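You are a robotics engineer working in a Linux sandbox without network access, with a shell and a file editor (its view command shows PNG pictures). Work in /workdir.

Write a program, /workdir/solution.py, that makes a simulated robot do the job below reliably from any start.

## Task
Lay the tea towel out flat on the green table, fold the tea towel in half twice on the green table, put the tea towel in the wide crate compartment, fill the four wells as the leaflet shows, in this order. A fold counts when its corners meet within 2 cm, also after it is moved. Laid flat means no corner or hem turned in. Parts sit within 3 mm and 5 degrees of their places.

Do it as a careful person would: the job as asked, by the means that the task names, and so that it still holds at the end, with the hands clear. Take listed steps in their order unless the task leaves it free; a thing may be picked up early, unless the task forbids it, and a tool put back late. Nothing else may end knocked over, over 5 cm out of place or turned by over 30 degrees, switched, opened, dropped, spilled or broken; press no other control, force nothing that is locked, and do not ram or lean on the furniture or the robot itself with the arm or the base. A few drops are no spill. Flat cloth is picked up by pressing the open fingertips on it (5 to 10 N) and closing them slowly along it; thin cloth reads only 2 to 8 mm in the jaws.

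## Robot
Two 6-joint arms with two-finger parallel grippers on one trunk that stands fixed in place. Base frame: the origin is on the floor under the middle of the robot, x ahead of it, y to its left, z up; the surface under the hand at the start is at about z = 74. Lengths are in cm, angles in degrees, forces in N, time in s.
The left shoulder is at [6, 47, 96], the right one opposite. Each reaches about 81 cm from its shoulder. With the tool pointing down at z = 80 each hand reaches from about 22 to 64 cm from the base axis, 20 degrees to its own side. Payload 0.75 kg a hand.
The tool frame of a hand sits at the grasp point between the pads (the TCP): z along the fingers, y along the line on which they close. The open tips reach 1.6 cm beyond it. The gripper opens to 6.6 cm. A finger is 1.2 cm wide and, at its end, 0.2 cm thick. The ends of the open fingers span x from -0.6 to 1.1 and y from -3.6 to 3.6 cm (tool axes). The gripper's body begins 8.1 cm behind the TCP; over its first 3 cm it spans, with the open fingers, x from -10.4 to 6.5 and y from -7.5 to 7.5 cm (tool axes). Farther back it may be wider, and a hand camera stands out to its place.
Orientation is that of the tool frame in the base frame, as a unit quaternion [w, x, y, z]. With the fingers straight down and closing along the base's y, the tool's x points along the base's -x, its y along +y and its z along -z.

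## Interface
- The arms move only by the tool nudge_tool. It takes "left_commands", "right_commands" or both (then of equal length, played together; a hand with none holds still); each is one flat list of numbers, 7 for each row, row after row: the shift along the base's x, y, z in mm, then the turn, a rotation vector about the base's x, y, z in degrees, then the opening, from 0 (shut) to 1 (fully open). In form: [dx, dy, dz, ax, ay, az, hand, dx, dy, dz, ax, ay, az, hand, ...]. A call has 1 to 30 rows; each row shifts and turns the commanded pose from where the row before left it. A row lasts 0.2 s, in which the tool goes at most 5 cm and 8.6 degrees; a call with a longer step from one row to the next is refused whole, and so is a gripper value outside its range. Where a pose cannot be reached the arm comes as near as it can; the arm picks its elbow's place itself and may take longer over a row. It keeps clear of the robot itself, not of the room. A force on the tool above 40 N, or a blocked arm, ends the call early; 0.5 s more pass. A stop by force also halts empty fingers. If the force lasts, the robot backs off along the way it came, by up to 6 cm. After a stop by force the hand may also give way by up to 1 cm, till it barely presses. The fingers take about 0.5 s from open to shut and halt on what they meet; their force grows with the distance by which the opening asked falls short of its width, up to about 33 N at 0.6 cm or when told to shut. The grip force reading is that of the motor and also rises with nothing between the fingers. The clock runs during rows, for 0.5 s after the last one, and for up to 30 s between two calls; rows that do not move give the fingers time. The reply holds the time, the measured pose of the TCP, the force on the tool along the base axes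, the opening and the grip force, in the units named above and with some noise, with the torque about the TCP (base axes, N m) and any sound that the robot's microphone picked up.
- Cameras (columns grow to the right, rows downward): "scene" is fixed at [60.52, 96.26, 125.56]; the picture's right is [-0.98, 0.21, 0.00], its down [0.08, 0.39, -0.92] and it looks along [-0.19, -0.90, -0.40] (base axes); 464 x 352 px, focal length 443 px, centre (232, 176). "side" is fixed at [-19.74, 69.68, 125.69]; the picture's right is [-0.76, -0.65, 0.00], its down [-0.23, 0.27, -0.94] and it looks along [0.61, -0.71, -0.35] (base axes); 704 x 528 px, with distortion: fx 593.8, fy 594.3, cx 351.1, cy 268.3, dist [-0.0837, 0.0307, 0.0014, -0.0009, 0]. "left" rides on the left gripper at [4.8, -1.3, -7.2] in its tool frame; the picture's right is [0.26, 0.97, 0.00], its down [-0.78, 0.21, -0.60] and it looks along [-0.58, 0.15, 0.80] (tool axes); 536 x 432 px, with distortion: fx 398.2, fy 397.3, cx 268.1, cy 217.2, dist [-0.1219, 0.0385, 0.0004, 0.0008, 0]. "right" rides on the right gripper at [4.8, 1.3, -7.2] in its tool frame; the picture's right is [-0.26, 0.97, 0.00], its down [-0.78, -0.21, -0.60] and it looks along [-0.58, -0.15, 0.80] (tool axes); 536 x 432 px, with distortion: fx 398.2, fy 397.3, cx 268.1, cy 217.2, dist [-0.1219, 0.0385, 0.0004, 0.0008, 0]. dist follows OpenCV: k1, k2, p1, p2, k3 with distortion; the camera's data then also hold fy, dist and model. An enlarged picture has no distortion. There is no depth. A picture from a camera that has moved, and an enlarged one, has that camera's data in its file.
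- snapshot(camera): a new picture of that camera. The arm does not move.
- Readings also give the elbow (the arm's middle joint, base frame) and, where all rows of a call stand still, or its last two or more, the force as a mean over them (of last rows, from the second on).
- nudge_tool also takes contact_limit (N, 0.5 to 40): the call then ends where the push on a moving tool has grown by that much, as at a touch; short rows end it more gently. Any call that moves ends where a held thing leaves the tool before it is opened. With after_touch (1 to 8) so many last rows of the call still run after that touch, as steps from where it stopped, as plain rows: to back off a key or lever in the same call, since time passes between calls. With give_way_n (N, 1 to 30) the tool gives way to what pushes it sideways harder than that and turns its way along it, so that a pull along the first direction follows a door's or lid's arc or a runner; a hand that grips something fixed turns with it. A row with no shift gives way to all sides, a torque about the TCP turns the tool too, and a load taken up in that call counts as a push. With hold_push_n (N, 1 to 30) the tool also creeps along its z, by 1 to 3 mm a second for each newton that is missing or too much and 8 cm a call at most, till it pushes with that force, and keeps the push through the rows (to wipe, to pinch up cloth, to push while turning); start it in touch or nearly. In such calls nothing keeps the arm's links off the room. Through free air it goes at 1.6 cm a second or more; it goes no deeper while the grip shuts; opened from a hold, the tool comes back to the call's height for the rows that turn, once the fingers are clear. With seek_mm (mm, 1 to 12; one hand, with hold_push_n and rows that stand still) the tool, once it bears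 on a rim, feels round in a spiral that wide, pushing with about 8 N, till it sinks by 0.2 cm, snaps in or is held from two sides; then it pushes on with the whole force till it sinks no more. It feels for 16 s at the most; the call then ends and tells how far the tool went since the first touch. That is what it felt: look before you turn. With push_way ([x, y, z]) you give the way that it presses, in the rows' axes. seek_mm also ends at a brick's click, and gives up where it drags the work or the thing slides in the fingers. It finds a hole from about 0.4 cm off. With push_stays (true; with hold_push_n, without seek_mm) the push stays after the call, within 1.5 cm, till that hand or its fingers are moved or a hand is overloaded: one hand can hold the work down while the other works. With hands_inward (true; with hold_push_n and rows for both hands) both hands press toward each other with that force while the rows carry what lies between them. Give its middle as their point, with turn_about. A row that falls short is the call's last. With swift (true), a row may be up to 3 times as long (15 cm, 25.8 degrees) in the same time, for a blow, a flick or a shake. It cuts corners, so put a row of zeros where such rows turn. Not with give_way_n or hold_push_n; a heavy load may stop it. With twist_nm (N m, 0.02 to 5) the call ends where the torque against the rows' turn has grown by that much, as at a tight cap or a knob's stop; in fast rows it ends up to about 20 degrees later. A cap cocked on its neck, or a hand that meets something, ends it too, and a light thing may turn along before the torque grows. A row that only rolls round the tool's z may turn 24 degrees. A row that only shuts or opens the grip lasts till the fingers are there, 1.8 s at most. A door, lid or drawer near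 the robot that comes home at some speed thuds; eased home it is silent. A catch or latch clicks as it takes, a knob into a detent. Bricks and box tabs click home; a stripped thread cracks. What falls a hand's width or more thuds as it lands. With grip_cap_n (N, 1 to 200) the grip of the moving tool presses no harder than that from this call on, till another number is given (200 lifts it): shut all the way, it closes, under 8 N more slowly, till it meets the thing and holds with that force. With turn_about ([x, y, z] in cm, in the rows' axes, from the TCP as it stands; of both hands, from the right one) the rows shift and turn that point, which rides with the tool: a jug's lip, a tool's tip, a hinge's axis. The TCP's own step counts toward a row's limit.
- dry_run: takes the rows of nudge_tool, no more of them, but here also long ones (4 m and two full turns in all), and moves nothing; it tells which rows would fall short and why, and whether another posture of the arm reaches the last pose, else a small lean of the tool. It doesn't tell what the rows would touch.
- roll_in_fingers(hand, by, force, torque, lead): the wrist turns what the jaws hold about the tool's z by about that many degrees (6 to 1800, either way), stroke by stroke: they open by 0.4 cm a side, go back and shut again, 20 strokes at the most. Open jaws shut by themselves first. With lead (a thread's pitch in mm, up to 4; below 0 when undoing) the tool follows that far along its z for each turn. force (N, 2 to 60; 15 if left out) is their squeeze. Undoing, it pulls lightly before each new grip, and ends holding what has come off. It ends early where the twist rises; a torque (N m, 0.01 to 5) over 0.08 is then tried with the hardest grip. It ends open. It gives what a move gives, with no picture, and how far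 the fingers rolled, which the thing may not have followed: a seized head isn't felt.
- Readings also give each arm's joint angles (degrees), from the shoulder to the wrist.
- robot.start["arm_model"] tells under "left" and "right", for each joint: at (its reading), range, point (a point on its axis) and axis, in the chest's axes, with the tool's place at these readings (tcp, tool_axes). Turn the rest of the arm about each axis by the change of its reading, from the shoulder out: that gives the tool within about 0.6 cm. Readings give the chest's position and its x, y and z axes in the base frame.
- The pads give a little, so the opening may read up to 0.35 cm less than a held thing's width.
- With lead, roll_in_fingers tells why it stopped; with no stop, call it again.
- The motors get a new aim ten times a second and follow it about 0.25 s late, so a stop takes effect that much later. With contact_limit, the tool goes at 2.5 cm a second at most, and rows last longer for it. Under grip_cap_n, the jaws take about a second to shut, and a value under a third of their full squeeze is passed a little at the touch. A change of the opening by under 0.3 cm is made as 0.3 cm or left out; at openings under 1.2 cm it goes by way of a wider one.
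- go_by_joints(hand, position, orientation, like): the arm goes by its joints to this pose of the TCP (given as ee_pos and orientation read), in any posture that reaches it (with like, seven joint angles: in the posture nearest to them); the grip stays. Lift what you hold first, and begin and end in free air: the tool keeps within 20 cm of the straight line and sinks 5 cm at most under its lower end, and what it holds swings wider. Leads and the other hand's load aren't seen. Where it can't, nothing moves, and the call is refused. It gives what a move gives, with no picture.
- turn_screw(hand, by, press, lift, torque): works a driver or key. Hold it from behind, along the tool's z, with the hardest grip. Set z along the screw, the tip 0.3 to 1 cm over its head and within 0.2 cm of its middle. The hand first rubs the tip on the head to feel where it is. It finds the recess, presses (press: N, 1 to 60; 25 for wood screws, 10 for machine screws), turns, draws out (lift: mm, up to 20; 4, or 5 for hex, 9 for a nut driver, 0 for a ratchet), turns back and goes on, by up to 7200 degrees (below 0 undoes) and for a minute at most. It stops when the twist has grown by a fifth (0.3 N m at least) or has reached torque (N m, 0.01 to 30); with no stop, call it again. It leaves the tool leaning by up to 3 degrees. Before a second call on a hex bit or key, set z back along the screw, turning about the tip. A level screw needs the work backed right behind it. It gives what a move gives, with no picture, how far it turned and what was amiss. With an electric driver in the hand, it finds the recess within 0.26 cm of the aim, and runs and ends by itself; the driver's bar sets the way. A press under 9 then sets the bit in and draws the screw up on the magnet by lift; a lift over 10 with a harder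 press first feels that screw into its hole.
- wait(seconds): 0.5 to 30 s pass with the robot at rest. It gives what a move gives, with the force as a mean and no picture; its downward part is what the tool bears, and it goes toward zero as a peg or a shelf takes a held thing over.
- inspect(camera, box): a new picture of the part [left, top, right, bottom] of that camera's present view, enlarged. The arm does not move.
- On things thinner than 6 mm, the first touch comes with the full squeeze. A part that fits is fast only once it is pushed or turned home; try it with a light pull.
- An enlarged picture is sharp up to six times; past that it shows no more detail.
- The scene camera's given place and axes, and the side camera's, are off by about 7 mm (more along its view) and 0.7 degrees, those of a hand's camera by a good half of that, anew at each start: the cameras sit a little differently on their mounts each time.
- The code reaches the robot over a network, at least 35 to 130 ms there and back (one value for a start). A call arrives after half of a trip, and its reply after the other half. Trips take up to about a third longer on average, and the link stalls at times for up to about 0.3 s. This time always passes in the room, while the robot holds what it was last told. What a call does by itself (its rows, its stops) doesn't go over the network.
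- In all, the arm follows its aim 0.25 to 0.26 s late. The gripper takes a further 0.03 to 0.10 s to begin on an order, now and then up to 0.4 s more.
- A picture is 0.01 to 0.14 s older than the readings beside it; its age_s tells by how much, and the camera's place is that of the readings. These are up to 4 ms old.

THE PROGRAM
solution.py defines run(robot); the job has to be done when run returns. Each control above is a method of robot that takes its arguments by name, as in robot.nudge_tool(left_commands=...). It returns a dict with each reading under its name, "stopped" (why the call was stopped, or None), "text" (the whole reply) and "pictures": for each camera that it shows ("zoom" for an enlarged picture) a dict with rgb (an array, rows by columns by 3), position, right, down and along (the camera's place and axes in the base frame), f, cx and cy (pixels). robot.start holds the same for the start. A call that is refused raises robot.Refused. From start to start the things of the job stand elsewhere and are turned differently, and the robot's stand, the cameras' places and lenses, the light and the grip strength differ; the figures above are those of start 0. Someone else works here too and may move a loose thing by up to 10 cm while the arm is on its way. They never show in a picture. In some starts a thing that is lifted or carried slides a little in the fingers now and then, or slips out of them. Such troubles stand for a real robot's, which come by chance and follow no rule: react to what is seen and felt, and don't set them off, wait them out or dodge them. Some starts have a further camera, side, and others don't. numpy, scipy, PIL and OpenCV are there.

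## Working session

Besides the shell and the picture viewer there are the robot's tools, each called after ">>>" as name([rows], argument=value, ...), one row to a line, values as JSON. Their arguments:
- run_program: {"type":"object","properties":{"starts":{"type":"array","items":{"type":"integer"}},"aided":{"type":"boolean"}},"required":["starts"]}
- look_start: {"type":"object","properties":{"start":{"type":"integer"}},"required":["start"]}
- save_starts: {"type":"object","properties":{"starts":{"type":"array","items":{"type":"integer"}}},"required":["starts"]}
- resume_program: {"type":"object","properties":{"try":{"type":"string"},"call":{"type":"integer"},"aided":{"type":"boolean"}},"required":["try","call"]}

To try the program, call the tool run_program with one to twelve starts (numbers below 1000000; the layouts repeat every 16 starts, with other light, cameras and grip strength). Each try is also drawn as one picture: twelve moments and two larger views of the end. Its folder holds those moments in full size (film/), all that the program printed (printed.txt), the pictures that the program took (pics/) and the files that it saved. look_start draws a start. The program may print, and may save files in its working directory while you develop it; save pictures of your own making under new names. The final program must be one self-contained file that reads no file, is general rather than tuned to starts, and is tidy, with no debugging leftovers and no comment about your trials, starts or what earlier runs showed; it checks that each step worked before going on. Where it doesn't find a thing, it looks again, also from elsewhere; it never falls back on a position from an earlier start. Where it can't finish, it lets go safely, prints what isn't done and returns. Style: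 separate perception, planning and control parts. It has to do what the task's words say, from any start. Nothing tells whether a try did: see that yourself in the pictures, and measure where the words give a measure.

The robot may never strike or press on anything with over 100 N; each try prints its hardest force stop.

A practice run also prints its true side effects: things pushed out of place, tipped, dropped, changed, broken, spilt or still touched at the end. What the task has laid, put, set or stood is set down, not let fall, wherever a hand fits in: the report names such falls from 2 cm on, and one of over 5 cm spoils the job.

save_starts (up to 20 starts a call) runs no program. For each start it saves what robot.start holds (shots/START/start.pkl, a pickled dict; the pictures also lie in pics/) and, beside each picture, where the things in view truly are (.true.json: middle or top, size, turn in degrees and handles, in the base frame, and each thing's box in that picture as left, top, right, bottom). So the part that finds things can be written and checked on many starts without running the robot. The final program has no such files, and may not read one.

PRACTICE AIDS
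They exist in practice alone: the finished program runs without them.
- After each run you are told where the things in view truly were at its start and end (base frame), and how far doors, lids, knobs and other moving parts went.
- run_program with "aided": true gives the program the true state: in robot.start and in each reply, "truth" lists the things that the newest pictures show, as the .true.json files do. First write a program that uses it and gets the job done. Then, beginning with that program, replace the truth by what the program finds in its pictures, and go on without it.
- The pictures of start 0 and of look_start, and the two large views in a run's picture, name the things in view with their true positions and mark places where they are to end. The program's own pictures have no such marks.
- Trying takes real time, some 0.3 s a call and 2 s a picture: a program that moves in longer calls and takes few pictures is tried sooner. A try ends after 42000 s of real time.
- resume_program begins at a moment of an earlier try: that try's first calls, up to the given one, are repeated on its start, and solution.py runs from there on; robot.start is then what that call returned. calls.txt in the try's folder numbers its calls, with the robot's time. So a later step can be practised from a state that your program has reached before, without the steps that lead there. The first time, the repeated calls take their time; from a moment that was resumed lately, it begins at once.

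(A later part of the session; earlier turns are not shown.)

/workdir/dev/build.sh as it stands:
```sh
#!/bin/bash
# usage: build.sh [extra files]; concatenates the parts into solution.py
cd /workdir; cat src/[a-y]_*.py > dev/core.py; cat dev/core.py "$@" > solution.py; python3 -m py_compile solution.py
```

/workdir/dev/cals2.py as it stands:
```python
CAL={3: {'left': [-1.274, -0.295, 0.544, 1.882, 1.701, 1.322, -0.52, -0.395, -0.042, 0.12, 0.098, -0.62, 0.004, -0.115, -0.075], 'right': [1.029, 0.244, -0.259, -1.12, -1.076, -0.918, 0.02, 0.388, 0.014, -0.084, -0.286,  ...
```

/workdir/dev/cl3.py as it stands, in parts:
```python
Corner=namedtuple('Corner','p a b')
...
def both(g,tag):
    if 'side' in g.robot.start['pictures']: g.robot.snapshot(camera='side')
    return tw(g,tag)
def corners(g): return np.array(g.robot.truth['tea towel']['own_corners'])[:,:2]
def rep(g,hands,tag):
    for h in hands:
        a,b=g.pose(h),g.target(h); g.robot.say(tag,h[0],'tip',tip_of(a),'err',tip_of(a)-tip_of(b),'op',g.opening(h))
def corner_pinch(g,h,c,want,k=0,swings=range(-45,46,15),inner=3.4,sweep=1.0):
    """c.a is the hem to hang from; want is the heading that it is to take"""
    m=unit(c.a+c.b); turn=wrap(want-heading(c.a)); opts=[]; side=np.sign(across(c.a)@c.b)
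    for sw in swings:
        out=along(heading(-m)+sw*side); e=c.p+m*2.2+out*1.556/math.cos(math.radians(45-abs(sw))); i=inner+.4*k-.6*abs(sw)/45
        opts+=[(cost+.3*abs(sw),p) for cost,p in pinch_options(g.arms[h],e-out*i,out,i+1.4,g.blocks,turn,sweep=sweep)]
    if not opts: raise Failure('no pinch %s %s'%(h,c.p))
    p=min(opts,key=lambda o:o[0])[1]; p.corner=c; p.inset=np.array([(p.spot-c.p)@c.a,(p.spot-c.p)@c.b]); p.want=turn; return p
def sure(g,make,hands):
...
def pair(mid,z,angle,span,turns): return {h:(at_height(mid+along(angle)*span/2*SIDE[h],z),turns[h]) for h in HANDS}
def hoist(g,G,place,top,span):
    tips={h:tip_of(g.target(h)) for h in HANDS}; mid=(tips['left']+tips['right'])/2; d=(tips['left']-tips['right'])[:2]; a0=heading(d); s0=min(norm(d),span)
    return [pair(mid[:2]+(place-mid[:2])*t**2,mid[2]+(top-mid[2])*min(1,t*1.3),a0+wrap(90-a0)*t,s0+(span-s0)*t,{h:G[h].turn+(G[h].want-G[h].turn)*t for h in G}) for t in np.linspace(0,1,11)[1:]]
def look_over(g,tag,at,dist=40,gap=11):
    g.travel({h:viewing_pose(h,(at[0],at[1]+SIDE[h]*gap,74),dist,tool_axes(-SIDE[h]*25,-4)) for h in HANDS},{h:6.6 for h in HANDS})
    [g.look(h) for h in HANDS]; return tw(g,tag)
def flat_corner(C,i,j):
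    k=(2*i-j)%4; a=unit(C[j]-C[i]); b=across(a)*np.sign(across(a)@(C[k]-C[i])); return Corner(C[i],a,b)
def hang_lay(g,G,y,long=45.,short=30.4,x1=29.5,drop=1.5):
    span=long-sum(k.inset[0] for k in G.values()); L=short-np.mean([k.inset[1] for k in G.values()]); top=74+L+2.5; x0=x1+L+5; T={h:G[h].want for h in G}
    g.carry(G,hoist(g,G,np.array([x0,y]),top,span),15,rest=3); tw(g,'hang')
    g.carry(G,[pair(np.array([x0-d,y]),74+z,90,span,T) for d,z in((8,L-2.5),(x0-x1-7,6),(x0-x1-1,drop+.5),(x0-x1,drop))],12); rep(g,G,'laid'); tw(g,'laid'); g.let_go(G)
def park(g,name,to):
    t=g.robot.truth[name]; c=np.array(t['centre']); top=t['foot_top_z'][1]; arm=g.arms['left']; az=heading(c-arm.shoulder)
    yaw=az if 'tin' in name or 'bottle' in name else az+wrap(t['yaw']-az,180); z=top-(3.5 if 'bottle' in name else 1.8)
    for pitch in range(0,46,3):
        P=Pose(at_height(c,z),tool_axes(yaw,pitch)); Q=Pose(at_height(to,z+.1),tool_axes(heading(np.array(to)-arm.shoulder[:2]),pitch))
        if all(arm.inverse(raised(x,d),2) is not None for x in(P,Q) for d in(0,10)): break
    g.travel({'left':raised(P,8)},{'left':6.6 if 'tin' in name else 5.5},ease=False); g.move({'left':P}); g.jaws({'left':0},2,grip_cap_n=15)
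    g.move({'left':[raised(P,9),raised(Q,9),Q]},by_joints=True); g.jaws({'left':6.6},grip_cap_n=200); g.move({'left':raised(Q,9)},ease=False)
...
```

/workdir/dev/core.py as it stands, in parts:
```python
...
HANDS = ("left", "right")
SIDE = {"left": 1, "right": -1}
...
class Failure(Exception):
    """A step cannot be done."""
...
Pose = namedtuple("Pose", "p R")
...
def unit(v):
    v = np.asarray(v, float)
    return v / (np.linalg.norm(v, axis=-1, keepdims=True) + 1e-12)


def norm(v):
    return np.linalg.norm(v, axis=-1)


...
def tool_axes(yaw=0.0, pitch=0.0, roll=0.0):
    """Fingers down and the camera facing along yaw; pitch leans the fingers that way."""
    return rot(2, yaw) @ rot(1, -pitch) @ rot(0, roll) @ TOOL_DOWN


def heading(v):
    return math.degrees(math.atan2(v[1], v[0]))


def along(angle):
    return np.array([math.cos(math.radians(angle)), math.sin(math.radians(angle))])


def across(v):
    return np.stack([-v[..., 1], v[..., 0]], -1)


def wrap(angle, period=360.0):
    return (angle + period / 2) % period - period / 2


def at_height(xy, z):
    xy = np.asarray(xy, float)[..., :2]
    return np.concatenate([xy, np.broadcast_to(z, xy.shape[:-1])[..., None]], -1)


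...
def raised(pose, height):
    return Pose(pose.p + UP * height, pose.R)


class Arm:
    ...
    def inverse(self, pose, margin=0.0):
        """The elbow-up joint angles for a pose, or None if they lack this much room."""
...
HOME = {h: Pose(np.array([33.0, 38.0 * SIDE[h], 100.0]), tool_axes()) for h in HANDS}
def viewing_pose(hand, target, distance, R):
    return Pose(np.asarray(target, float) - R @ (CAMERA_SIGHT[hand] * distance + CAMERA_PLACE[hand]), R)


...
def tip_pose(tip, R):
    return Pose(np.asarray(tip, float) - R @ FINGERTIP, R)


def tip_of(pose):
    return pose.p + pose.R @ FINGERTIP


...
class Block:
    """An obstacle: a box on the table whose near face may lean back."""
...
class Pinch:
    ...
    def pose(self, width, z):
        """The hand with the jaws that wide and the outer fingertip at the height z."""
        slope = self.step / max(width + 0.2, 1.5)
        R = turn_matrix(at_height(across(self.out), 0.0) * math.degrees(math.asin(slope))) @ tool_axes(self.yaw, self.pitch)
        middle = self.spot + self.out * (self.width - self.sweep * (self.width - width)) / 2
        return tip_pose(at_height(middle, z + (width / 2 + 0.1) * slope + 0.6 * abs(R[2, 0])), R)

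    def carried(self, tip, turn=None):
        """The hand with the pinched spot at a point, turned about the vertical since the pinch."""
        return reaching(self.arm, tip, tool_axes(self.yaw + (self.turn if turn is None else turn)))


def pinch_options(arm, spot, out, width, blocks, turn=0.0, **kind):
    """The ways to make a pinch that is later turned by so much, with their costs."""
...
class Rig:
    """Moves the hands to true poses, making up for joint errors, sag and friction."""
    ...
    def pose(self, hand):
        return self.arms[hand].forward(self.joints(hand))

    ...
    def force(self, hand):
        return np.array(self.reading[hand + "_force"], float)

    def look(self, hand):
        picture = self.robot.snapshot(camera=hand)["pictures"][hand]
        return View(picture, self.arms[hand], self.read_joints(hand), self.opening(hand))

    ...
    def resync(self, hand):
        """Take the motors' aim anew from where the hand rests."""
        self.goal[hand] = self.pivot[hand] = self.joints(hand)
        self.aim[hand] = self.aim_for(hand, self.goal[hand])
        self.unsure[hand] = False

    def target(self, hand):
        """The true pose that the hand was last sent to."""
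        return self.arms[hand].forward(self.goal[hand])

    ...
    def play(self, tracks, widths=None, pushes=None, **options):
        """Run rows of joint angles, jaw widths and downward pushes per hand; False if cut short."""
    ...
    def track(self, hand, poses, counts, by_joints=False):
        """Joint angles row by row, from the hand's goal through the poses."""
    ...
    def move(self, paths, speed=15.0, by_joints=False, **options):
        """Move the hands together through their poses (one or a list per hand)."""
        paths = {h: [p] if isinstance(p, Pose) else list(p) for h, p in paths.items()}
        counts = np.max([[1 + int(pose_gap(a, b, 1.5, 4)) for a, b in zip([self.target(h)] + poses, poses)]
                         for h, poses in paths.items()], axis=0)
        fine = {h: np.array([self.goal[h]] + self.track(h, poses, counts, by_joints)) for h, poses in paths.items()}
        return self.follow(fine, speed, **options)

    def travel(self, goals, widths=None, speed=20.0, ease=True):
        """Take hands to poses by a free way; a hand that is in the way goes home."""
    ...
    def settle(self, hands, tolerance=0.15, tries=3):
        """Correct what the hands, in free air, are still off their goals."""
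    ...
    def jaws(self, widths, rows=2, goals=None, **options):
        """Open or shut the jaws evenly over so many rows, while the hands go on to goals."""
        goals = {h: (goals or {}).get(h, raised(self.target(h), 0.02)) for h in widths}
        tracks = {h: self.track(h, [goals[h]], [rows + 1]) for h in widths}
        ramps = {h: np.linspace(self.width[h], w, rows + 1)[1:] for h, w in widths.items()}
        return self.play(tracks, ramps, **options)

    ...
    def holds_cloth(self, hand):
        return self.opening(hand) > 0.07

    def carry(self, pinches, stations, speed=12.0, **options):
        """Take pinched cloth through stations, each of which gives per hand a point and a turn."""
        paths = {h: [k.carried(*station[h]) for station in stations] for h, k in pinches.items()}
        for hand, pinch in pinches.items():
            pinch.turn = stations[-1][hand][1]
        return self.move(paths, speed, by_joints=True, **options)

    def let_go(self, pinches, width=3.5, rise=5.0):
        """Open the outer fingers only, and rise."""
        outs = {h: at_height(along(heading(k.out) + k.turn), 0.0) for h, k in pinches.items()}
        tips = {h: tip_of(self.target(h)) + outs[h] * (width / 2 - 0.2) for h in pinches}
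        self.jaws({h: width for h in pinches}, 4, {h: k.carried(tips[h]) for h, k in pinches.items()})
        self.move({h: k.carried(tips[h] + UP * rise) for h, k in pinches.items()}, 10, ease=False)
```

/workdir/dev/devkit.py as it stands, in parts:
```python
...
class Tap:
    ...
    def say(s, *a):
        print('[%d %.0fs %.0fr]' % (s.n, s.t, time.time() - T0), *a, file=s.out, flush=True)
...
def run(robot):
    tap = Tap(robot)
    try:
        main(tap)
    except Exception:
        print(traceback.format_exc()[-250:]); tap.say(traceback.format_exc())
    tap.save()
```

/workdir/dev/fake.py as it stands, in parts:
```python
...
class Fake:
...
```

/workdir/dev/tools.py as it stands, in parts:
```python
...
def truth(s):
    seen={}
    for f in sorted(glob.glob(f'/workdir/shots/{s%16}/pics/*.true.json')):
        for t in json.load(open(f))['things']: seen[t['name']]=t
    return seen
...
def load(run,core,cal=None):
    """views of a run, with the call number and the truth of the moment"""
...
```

View /workdir/view/a.png

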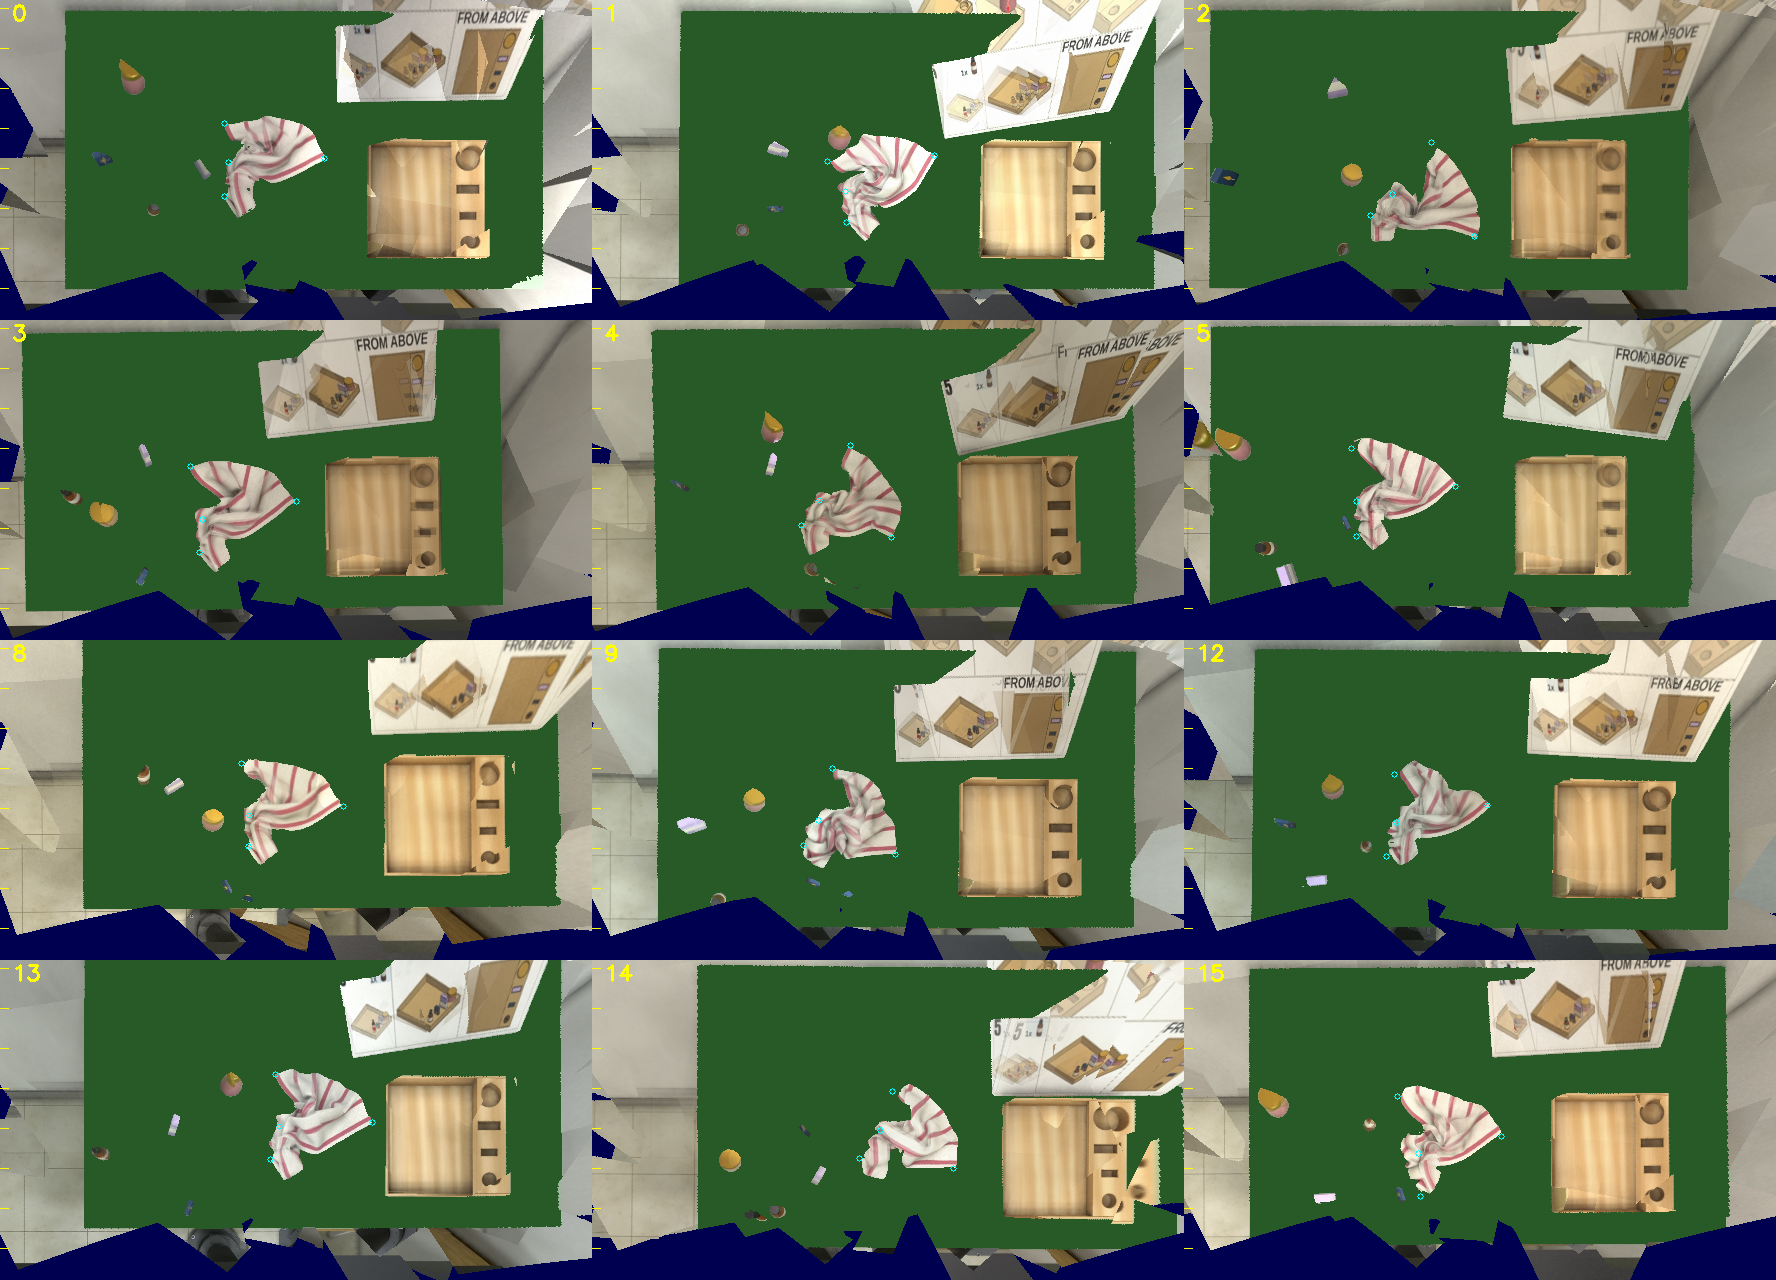

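```bash
cd /workdir/dev; python3 - <<'E'
import pickle
L=pickle.load(open('/workdir/runs/014_start67/log.pkl','rb'))
for i in (99,125):
    print([t for t in L[i][2]['truth'] if t['name']=='tea towel'])
print(L[0][2]['arm_model']['left']['range'])
E
cat > cl4.py <<'E'
def hem_pinch(g,h,c,s,want,k=0,inner=3.4,layers=1):
    """on the hem along c.a, s from the corner; want is the heading that c.a is to take"""
    i=inner+.4*k; turn=wrap(want-heading(c.a)); spot=c.p+c.a*s+c.b*i
    opts=list(pinch_options(g.arms[h],spot,-c.b,min(6.5,i+1.4+.3*(layers>1)),g.blocks,turn,layers=layers))
    if not opts: raise Failure('no hem pinch %s %s'%(h,spot))
    p=min(opts,key=lambda o:o[0])[1]; p.corner=c; p.inset=np.array([s,i]); p.want=turn; return p
def start_up(robot):
    g=Rig(robot); N=int(os.getcwd().split('start')[-1]); S=N%16
    for h in HANDS: g.arms[h].errors=np.array(CAL[N][h]); g.resync(h)
    g.blocks+=[Block((42,-34),0,(14,14.4),77.6),Block((73.5,-25),6,(9.7,21),100.5,.5) if S==3 else Block((73.5,-38),-8,(9.7,21),100.5,.5)]
    g.travel({h:Pose(np.array([34,SIDE[h]*25,100.]),tool_axes(0)) for h in HANDS},ease=False)
    for n,to in {3:[('wax melt bar',(67,34)),('small oil bottle',(67,50)),('blue matchbox',(67,42)),('candle tin',(59,50))],5:[('blue matchbox',(67,34)),('wax melt bar',(67,42)),('small oil bottle',(68,50))]}[S]:
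        park(g,n,to)
    return g,S,(N//16)*2+(S==5)
def near_pair(g,s,inner=3.4): return sure(g,lambda h,k:hem_pinch(g,h,flat_corner(corners(g),*((2,1) if h=='left' else (1,2))),s,-90*SIDE[h],k,inner),HANDS)
def flatten(g,S,s,y=11,drop=1.2):
    o={3:65,5:62}[S]; tw(g,'parked')
    def make(h,k):
        if h=='left': return corner_pinch(g,h,Corner(corners(g)[2],along(o-135),along(o+135)),-90,k)
        return hem_pinch(g,h,Corner(corners(g)[3],along(42),along(132)),5.5,90,k)
    G=sure(g,make,HANDS); span=29.5-2.4-5.5
    g.carry(G,hoist(g,G,np.array([29.5,0]),118.5,span),18,rest=3); tw(g,'hang'); T={h:G[h].want for h in G}
    g.carry(G,[pair(np.array([29.5+d,0]),z,90,span,T) for d,z in((8,113),(24,97.5))],14); g.jaws({'right':6.6})
    g.move({'right':[G['right'].carried(np.array([52,-26,100.])),viewing_pose('right',(30,4,74),34,tool_axes(70,12))]},20,True); g.look('right'); C=tw(g,'let go')
    def make(h,k):
        C=corners(g); b=unit(C[0]-C[1]); return corner_pinch(g,h,Corner(C[1],across(b),b),90,k,[45]) if k==2 else hem_pinch(g,h,Corner(C[1],across(b),b),4.5,90,k)
    G['right']=sure(g,make,['right'])['right']; L=G['left']; L.inset=L.inset[::-1]; L.want+=90
    hang_lay(g,G,y,drop=drop); C=look_over(g,'lay2',(42,y))
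    if max(abs(norm(C-np.roll(C,1,0))-[45,30.3,45,30.3]))>1.3:
        hang_lay(g,near_pair(g,s),y,drop=drop); look_over(g,'lay3',(42,y))
def fold1(g,s,drop,apex,y=12.5):
    G=near_pair(g,s); tw(g,'gripped')
    span=45.2-2*s; L=30.4-np.mean([k.inset[1] for k in G.values()]); R=L-15.2; T={h:G[h].want for h in G}; x0=27.5
    at=lambda d,z:pair(np.array([x0+d,y]),74+z,90,span,T)
    g.carry(G,hoist(g,G,np.array([36,y]),74+L+3,span)+[at(0,L+3)],14,rest=3); both(g,'hung')
    g.carry(G,[at(1,L+1.5),at(9,L-3),at(9+R+2,R-1.5)],10); C=tw(g,'flipped'); [g.look(h) for h in G]
    def aim(h,C):
        c=flat_corner(C,*((3,0) if h=='left' else (0,3))); return c.p+c.a*(G[h].inset[0]+.1)+c.b*(G[h].inset[1]-.3),c.b
    arc=lambda C,d,z:{h:(at_height(aim(h,C)[0]+aim(h,C)[1]*d,74+z),T[h]) for h in G}
    g.carry(G,[arc(C,R,apex*R),arc(C,.55*R,(apex-.2)*R)],10); [g.look(h) for h in G]; C=tw(g,'over0')
    g.carry(G,[arc(C,.28*R,.5*R)],10); [g.look(h) for h in G]; C=tw(g,'over')
    g.carry(G,[arc(C,.06*R,.25*R),arc(C,0,drop+.2)],7); rep(g,G,'down'); tw(g,'held1')
    g.let_go(G,rise=9); [g.look(h) for h in G]; C=look_over(g,'FOLD1',(38,y),30,15); g.robot.say('GAP1',C[2]-C[3],C[1]-C[0])
def skid(g,h,a,b,width=5.,push=4.,z=74.4):
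    """press on the cloth at a=(xy,yaw) and move it to b"""
    arm=g.arms[h]; n=2+int(max(norm(b[0]-a[0])/1.6,abs(b[1]-a[1])/5))
    def at(t,dz,pitch,extra=0):
        R=tool_axes(a[1]+(b[1]-a[1])*t,pitch); return tip_pose(at_height(a[0]+(b[0]-a[0])*t+extra,z+dz+.6*abs(R[2,0])),R)
    pitch=next(p for p in sorted(range(-36,46,3),key=abs) if all(arm.inverse(at(t,dz,p),2) is not None for t in(0,.5,1) for dz in(0,2.5)))
    g.travel({h:at(0,2.3,pitch)},{h:width},ease=False); g.move({h:at(0,1.2,pitch)},8); g.settle([h],.25,1)
    g.play({h:g.track(h,[at(0,0,pitch)]*2,[3,3])},None,{h:[0,0,0,push/2,push]}); dz=float(np.clip(g.pose(h).p[2]-at(0,0,pitch).p[2],-.5,.8)); first=tip_of(g.pose(h))
    g.play({h:g.track(h,[at(t,dz,pitch) for t in np.r_[np.linspace(0,1,n+1)[1:],1]],[1]*(n+1))},None,{h:[push]})
    g.robot.say('skid',pitch,round(dz,2),tip_of(g.pose(h))-first,b[0]-a[0],g.force(h))
    g.resync(h); g.move({h:raised(g.target(h),3)},8,ease=False)
def fold2E(g,side,over,tilt,apex,edge=55.):
    h='left'; C=corners(g); Rt,Lf=(C[0]+C[1])/2,(C[2]+C[3])/2; u=unit(Lf-Rt); a=Lf-across(u)*7.4-u*5.8
    g.travel({'right':HOME['right']},ease=False)
    skid(g,h,(a,heading(u)-180),(np.array([37.,edge+over-5.8]),-90))
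    g.travel({h:viewing_pose(h,(35,edge-2,74),28,tool_axes(0,-8)),'right':viewing_pose('right',(35,edge+over-43,74),30,tool_axes(60,10))},{x:6.6 for x in HANDS}); [g.look(x) for x in HANDS]; C=both(g,'overhang')
    Rt,Lf=(C[0]+C[1])/2,(C[2]+C[3])/2; u=unit(Lf-Rt); w=-across(u); gap=.9; t=(edge+gap-(Rt+w*side)[1])/u[1]; tip=Rt+w*side+u*t; inner=45-t; yaw=heading(u)-90; g.robot.say('inner',inner,tip)
    P=lambda xy,z,roll,yaw=yaw:tip_pose(at_height(xy,z),tool_axes(yaw,0,roll))
    g.travel({h:P(tip+u*7,87,-78),'right':HOME['right']},{h:6.2},ease=False); g.move({h:[P(tip+u*7,73.7,-78),P(tip+u*1,73.7,-78)]},12); g.settle([h],.2,2); g.look(h)
    g.move({h:P(tip,73.7,-78)},6); g.jaws({h:0},6,{h:P(tip,74.3,-78)}); g.play({h:[g.goal[h]]*2}); rep(g,[h],'edge grip'); g.look(h); C=both(g,'gripped2')
    if not g.holds_cloth(h): raise Failure('no edge grip')
    R=22.5-inner
    def arc(C,d,z,roll):
        c=(C[0]+C[1])/2; v=unit(tip-w*side-c); return P(c-across(v)*side+v*(inner+d),74+z,roll,heading(v)-90)
    g.move({h:[arc(C,2*R-1,2.5,-68),arc(C,2*R-5,7,-50),arc(C,2*R-12,apex*.8,-25),arc(C,R,apex,-5)]},10,True); g.look(h); C=both(g,'apex2')
    g.move({h:[arc(C,11,apex*.8,15),arc(C,4,7.5,tilt-8)]},10,True); g.look(h); C=both(g,'over2')
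    g.move({h:[arc(C,.3,3.5,tilt),arc(C,-.2,1.0,tilt)]},7,True); rep(g,[h],'down'); g.look(h); both(g,'held2')
    g.jaws({h:1.6},3,{h:arc(C,.2,1.4,tilt)}); g.move({h:[arc(C,-inner-2,1.6,tilt),arc(C,-inner-4,6,tilt)]},7,ease=False)
    C=both(g,'FOLD2'); g.robot.say('GAP2',C-C.mean(0),round(norm(C[:,None]-C).max(),2)); c=C.mean(0)
    g.travel({h:viewing_pose(h,(c[0]+6,c[1]+8,74),32,tool_axes(-60,0))},{h:6.6}); g.look(h); return u
def transfer(g,kind,u):
    h='right'; c=corners(g).mean(0); w=-across(u); mid=c+w*7.4+u*11; box=np.array([42,-30.5])
    turn={'T3':-90,'T1':0,'T4':90}[kind]; goal=np.array([41.,-1.5 if turn else 2]); y0=-55-turn*.75
    skid(g,'left',(mid,y0+heading(u)-90),(goal,y0+turn),6.,4.,74.6)
    g.travel({'left':HOME['left'],h:viewing_pose(h,(41,-3,74),32,tool_axes(50,5))},{x:6.6 for x in HANDS}); g.look(h); C=both(g,'SKID'); g.robot.say('GAPs',C-C.mean(0),round(norm(C[:,None]-C).max(),2))
    c=C.mean(0); Q=np.array(g.robot.truth['tea towel']['corners'])[:,:2]; g.robot.say('quad',Q); near=Q[:,1].min()
    def make(h,k):
        if kind=='T1': return hem_pinch(g,h,Corner(np.array([c[0],C[:,1].min()]),along(0),along(90)),5,90,k,3.6+min(1,np.ptp(C[:,1])),4)
        if kind=='T4': return hem_pinch(g,h,Corner(np.array([c[0],C[:,1].min()]),along(180),along(90)),7.5,180,k,3.6+min(1,np.ptp(C[:,1])),4)
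        return hem_pinch(g,h,Corner(np.array([c[0],np.sort(Q[:,1])[:2].mean()]),along(0),along(90)),11,0,k,3.6,4)
    G=sure(g,make,[h]); k=G[h]; g.look(h); both(g,'gripped3'); p=tip_of(g.target(h)); inner=k.inset[1]
    at=lambda x,y,z,t=0:{h:(np.array([x,y,74.5+z]),90*t)}
    if kind=='T1':
        L=22.5-inner; a=box[0]-15; b=box[0]+11.6-inner; y=box[1]+5-7.6
        g.carry(G,[at(p[0],p[1]+2,8),at(p[0],p[1]+8,L+2),at(p[0],p[1]+6,L+6,.1),at((p[0]+a)/2,(p[1]+y)/2,L+6,.5),at(a,y,L+6,1)],10,rest=3); both(g,'hang3')
        g.carry(G,[at(a,y,L+2.5,1),at(a+(b-a)*.25,y,L-1,1),at(a+(b-a)*.75,y,8,1),at(b,y,3.5,1),at(b,y,1.2,1)],8)
    else:
        x=box[0]+(3.7 if kind=='T4' else 0); b=box[1]-8.6+inner
        g.carry(G,[at(x,p[1]-2,5),at(x,-15,8.5),at(x,-23,8.5)],8); both(g,'hang3'); g.carry(G,[at(x,b+4,6),at(x,b,3.5),at(x,b,1.2)],8)
    both(g,'held3'); g.let_go(G,3,10); C=tw(g,'MOVED'); g.robot.say('GAP3',C-C.mean(0),round(norm(C[:,None]-C).max(),2))
    g.travel({h:viewing_pose(h,(*box,74),32,tool_axes(20,-5))},{h:6.6}); g.look(h); both(g,'end')
E
cat > e13.py <<'E'
def main(robot):
    g,S,K=start_up(robot); s=(5.,7.5)[K//2%2]; apex=(.95,1.05)[K%2]; side=(7.4,5.)[K//3%2]; kind=('T3','T1','T4')[K%3]; tilt=(40,25)[K//6]; a2=(17,15)[K//2%2]
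    robot.say('variant',dict(s=s,apex=apex,side=side,kind=kind,tilt=tilt,a2=a2))
    flatten(g,S,s); robot.say('FLAT CALL',robot.n); fold1(g,s,.8,apex); robot.say('FOLD1 CALL',robot.n)
    u=fold2E(g,side,3.6,tilt,a2); robot.say('FOLD2 CALL',robot.n); transfer(g,kind,u)
E
cat > t9.py <<'E'
from fake import *
import os,time
for n in map(int,sys.argv[1:]):
    os.makedirs(f'/tmp/start{n}',exist_ok=True); os.chdir(f'/tmp/start{n}'); t0=time.time()
    f=Fake(n%16); sol.np.set_printoptions(precision=2); kind=('T3','T1','T4')[((n//16)*2+(n%16==5))%3]
    def tw(g,tag):
        T=g.robot.truth['tea towel']; C={'let go':[(28,-17),(28,12),(53,10),(53,0)],'lay2':[(58,-11),(27.7,-11),(27.7,34),(58,34)],'flipped':[(31,-10),(50,-10),(50,35),(31,35)],'FOLD1':[(31,-10),(31,-10),(31,35),(31,35)],'overhang':[(30,13.6)]*2+[(30,58)]*2,'FOLD2':[(30,13.6)]*4,'SKID':[dict(T3=(30,6),T1=(33.5,-9),T4=(52,-9))[kind]]*4}.get(tag)
        if C: g.robot.truth['tea towel']=dict(T,own_corners=[list(c)+[74] for c in C],corners=[[30,-9,74],[52,-9,74],[52,6,74],[30,6,74]])
        return np.array(g.robot.truth['tea towel']['own_corners'],float)[:,:2]
    sol.tw=tw; sol.run(f); print(n,f.t,time.time()-t0)
E
cd ..; dev/build.sh dev/devkit.py dev/cals2.py dev/cl3.py dev/cl4.py dev/e13.py; cd dev; python3 t9.py 3 5 19 21 35 37 2>&1 | cut -c1-250
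```

```text
[{'name': 'tea towel', 'centre': [38.8, 8.3, 74.3], 'corners': [[30.7, 29.9, 75.1], [31.6, -14.6, 74.1], [47.3, -14.4, 74.1], [45.1, 31.5, 75.4]], 'top_z': 76.0, 'own_corners': [[31.6, -14.6, 74.1], [32.9, -13.2, 74.3], [31.9, 29.6, 74.5], [30.7, 29.9, 75.1]], 'lies_open': 0.51}]
[{'name': 'tea towel', 'centre': [40.3, -2.0, 74.7], 'corners': [[32.3, 8.6, 75.4], [34.7, -14.8, 74.1], [48.4, -13.1, 75.5], [47.6, 8.7, 75.6]], 'top_z': 78.0, 'own_corners': [[35.8, -11.7, 74.5], [33.8, -10.6, 75.0], [32.7, -11.8, 74.7], [34.7, -14.8, 74.1]], 'lies_open': 0.27}]
[[-175.0, 175.0], [-104.0, 70.0], [0.0, 0.0], [2.0, 178.0], [-175.0, 175.0], [-105.0, 126.0], [-175.0, 175.0]]
^^^^^^^^^^^^^^^^^^^^^^^^^^^
  File "/workdir/solution.py", line 803, in hem_pinch
    if not opts: raise Failure('no hem pinch %s %s'%(h,spot))
                 ^^^^^^^^^^^^^^^^^^^^^^^^^^^^^^^^^^^^^^^^^^^^
sol.Failure: no hem pinch right [32.5  8.6]

3 72.20000000000002 0.4755566120147705
^^^^^^^^^^^^^^^^^^^^^^^^^^^
  File "/workdir/solution.py", line 803, in hem_pinch
    if not opts: raise Failure('no hem pinch %s %s'%(h,spot))
                 ^^^^^^^^^^^^^^^^^^^^^^^^^^^^^^^^^^^^^^^^^^^^
sol.Failure: no hem pinch right [32.5  8.6]

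5 62.60000000000001 0.4501075744628906
^^^^^^^^^^^^^^^^^^^^^^^^^^^
  File "/workdir/solution.py", line 803, in hem_pinch
    if not opts: raise Failure('no hem pinch %s %s'%(h,spot))
                 ^^^^^^^^^^^^^^^^^^^^^^^^^^^^^^^^^^^^^^^^^^^^
sol.Failure: no hem pinch right [32.5  8.6]

19 72.20000000000002 0.4817514419555664
^^^^^^^^^^^^^^^^^^^^^^^^^^^
  File "/workdir/solution.py", line 803, in hem_pinch
    if not opts: raise Failure('no hem pinch %s %s'%(h,spot))
                 ^^^^^^^^^^^^^^^^^^^^^^^^^^^^^^^^^^^^^^^^^^^^
sol.Failure: no hem pinch right [32.5  8.6]

21 62.60000000000001 0.43908095359802246
^^^^^^^^^^^^^^^^^^^^^^^^^^^
  File "/workdir/solution.py", line 803, in hem_pinch
    if not opts: raise Failure('no hem pinch %s %s'%(h,spot))
                 ^^^^^^^^^^^^^^^^^^^^^^^^^^^^^^^^^^^^^^^^^^^^
sol.Failure: no hem pinch right [32.5  8.6]

35 72.20000000000002 0.46562981605529785
^^^^^^^^^^^^^^^^^^^^^^^^^^^
  File "/workdir/solution.py", line 803, in hem_pinch
    if not opts: raise Failure('no hem pinch %s %s'%(h,spot))
                 ^^^^^^^^^^^^^^^^^^^^^^^^^^^^^^^^^^^^^^^^^^^^
sol.Failure: no hem pinch right [32.5  8.6]

37 62.60000000000001 0.442047119140625
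```

```bash
cd /workdir/dev; python3 - <<'E'
s=open('cl4.py').read()
a=s.index("def flatten("); b=s.index("    if max(abs(norm(C-np.roll")
s=s[:a]+'''def hoist(g,G,place,top,span,angle=90):
    tips={h:tip_of(g.target(h)) for h in HANDS}; mid=(tips['left']+tips['right'])/2; d=(tips['left']-tips['right'])[:2]; a0=heading(d); s0=min(norm(d),span)
    return [pair(mid[:2]+(place-mid[:2])*t**2,mid[2]+(top-mid[2])*min(1,t*1.3),a0+wrap(angle-a0)*t,s0+(span-s0)*t,{h:G[h].turn+(G[h].want-G[h].turn)*t for h in G}) for t in np.linspace(0,1,11)[1:]]
def flatten(g,S,s,y=11,drop=1.2):
    o={3:65,5:62}[S]; tw(g,'parked')
    def make(h,k):
        if h=='left': return corner_pinch(g,h,Corner(corners(g)[2],along(o-135),along(o+135)),0,k)
        return hem_pinch(g,h,Corner(corners(g)[3],along(42),along(132)),5.5,180,k)
    G=sure(g,make,HANDS); span=29.5-2.4-5.5
    g.carry(G,hoist(g,G,np.array([42,-11]),118.5,span,180),18,rest=3); tw(g,'hang'); T={h:G[h].want for h in G}
    g.carry(G,[pair(np.array([42,-11+d]),z,180,span,T) for d,z in((6,114),(17,102))],14); g.jaws({'right':6.6})
    g.move({'left':[G['left'].carried(np.array([31,11,97.])),G['left'].carried(np.array([31,17,94.]))],'right':[G['right'].carried(np.array([54,-6,106.])),viewing_pose('right',(36,-6,74),34,tool_axes(45,0))]},20,True); g.look('right'); C=tw(g,'let go')
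    def make(h,k):
        C=corners(g); b=unit(C[0]-C[1]); return hem_pinch(g,h,Corner(C[1],across(b),b),5,90,k)
    G['right']=sure(g,make,['right'])['right']; L=G['left']; L.inset=L.inset[::-1]
    hang_lay(g,G,y,drop=drop); C=look_over(g,'lay2',(42,y))
'''+s[b:]
open('cl4.py','w').write(s)
E
sed -i "s/'let go':\[(28,-17),(28,12),(53,10),(53,0)\]/'let go':[(59,-10),(29,-10),(31,17),(53,0)]/" t9.py
cd ..; dev/build.sh dev/devkit.py dev/cals2.py dev/cl3.py dev/cl4.py dev/e13.py; cd dev; python3 t9.py 3 5 19 21 35 37 2>&1 | cut -c1-250
```

```text
limit left [ 59.88  71.72  21.89 -24.94 116.68  52.05]
3 215.00000000000003 1.5966079235076904
limit left [ 57.57  70.17  27.59 -21.42 117.42  57.03]
limit left [ 57.86  72.88  19.65 -22.28 122.33  55.08]
5 210.0 1.6053557395935059
limit left [ 59.82  71.67  22.29 -24.93 116.41  51.95]
19 215.00000000000003 1.4221770763397217
21 204.20000000000002 1.0175244808197021
35 220.8 1.5492033958435059
37 204.20000000000002 1.5788187980651855
```

```bash
cd /workdir/dev; sed -i 's/arc(C,-inner-2,1.6,tilt),arc(C,-inner-4,6,tilt)/arc(C,-inner-1,1.6,tilt-10),arc(C,-inner-3,6,tilt-25)/' cl4.py; cd ..; dev/build.sh dev/devkit.py dev/cals2.py dev/cl3.py dev/cl4.py dev/e13.py; cd dev; python3 t9.py 3 5 19 21 35 37 51 53 67 69 83 85 2>&1 | cut -c1-250
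```

```text
3 214.80000000000004 2.2655653953552246
5 209.8 1.847517490386963
19 214.80000000000004 2.490321159362793
21 204.00000000000003 2.2908220291137695
35 220.60000000000002 1.4649882316589355
37 204.00000000000003 1.1009185314178467
51 213.40000000000003 1.141427755355835
53 209.4 1.0638501644134521
67 214.40000000000003 1.4165022373199463
69 203.60000000000002 1.627220630645752
83 220.20000000000002 1.6113643646240234
85 203.60000000000002 1.3968329429626465
```

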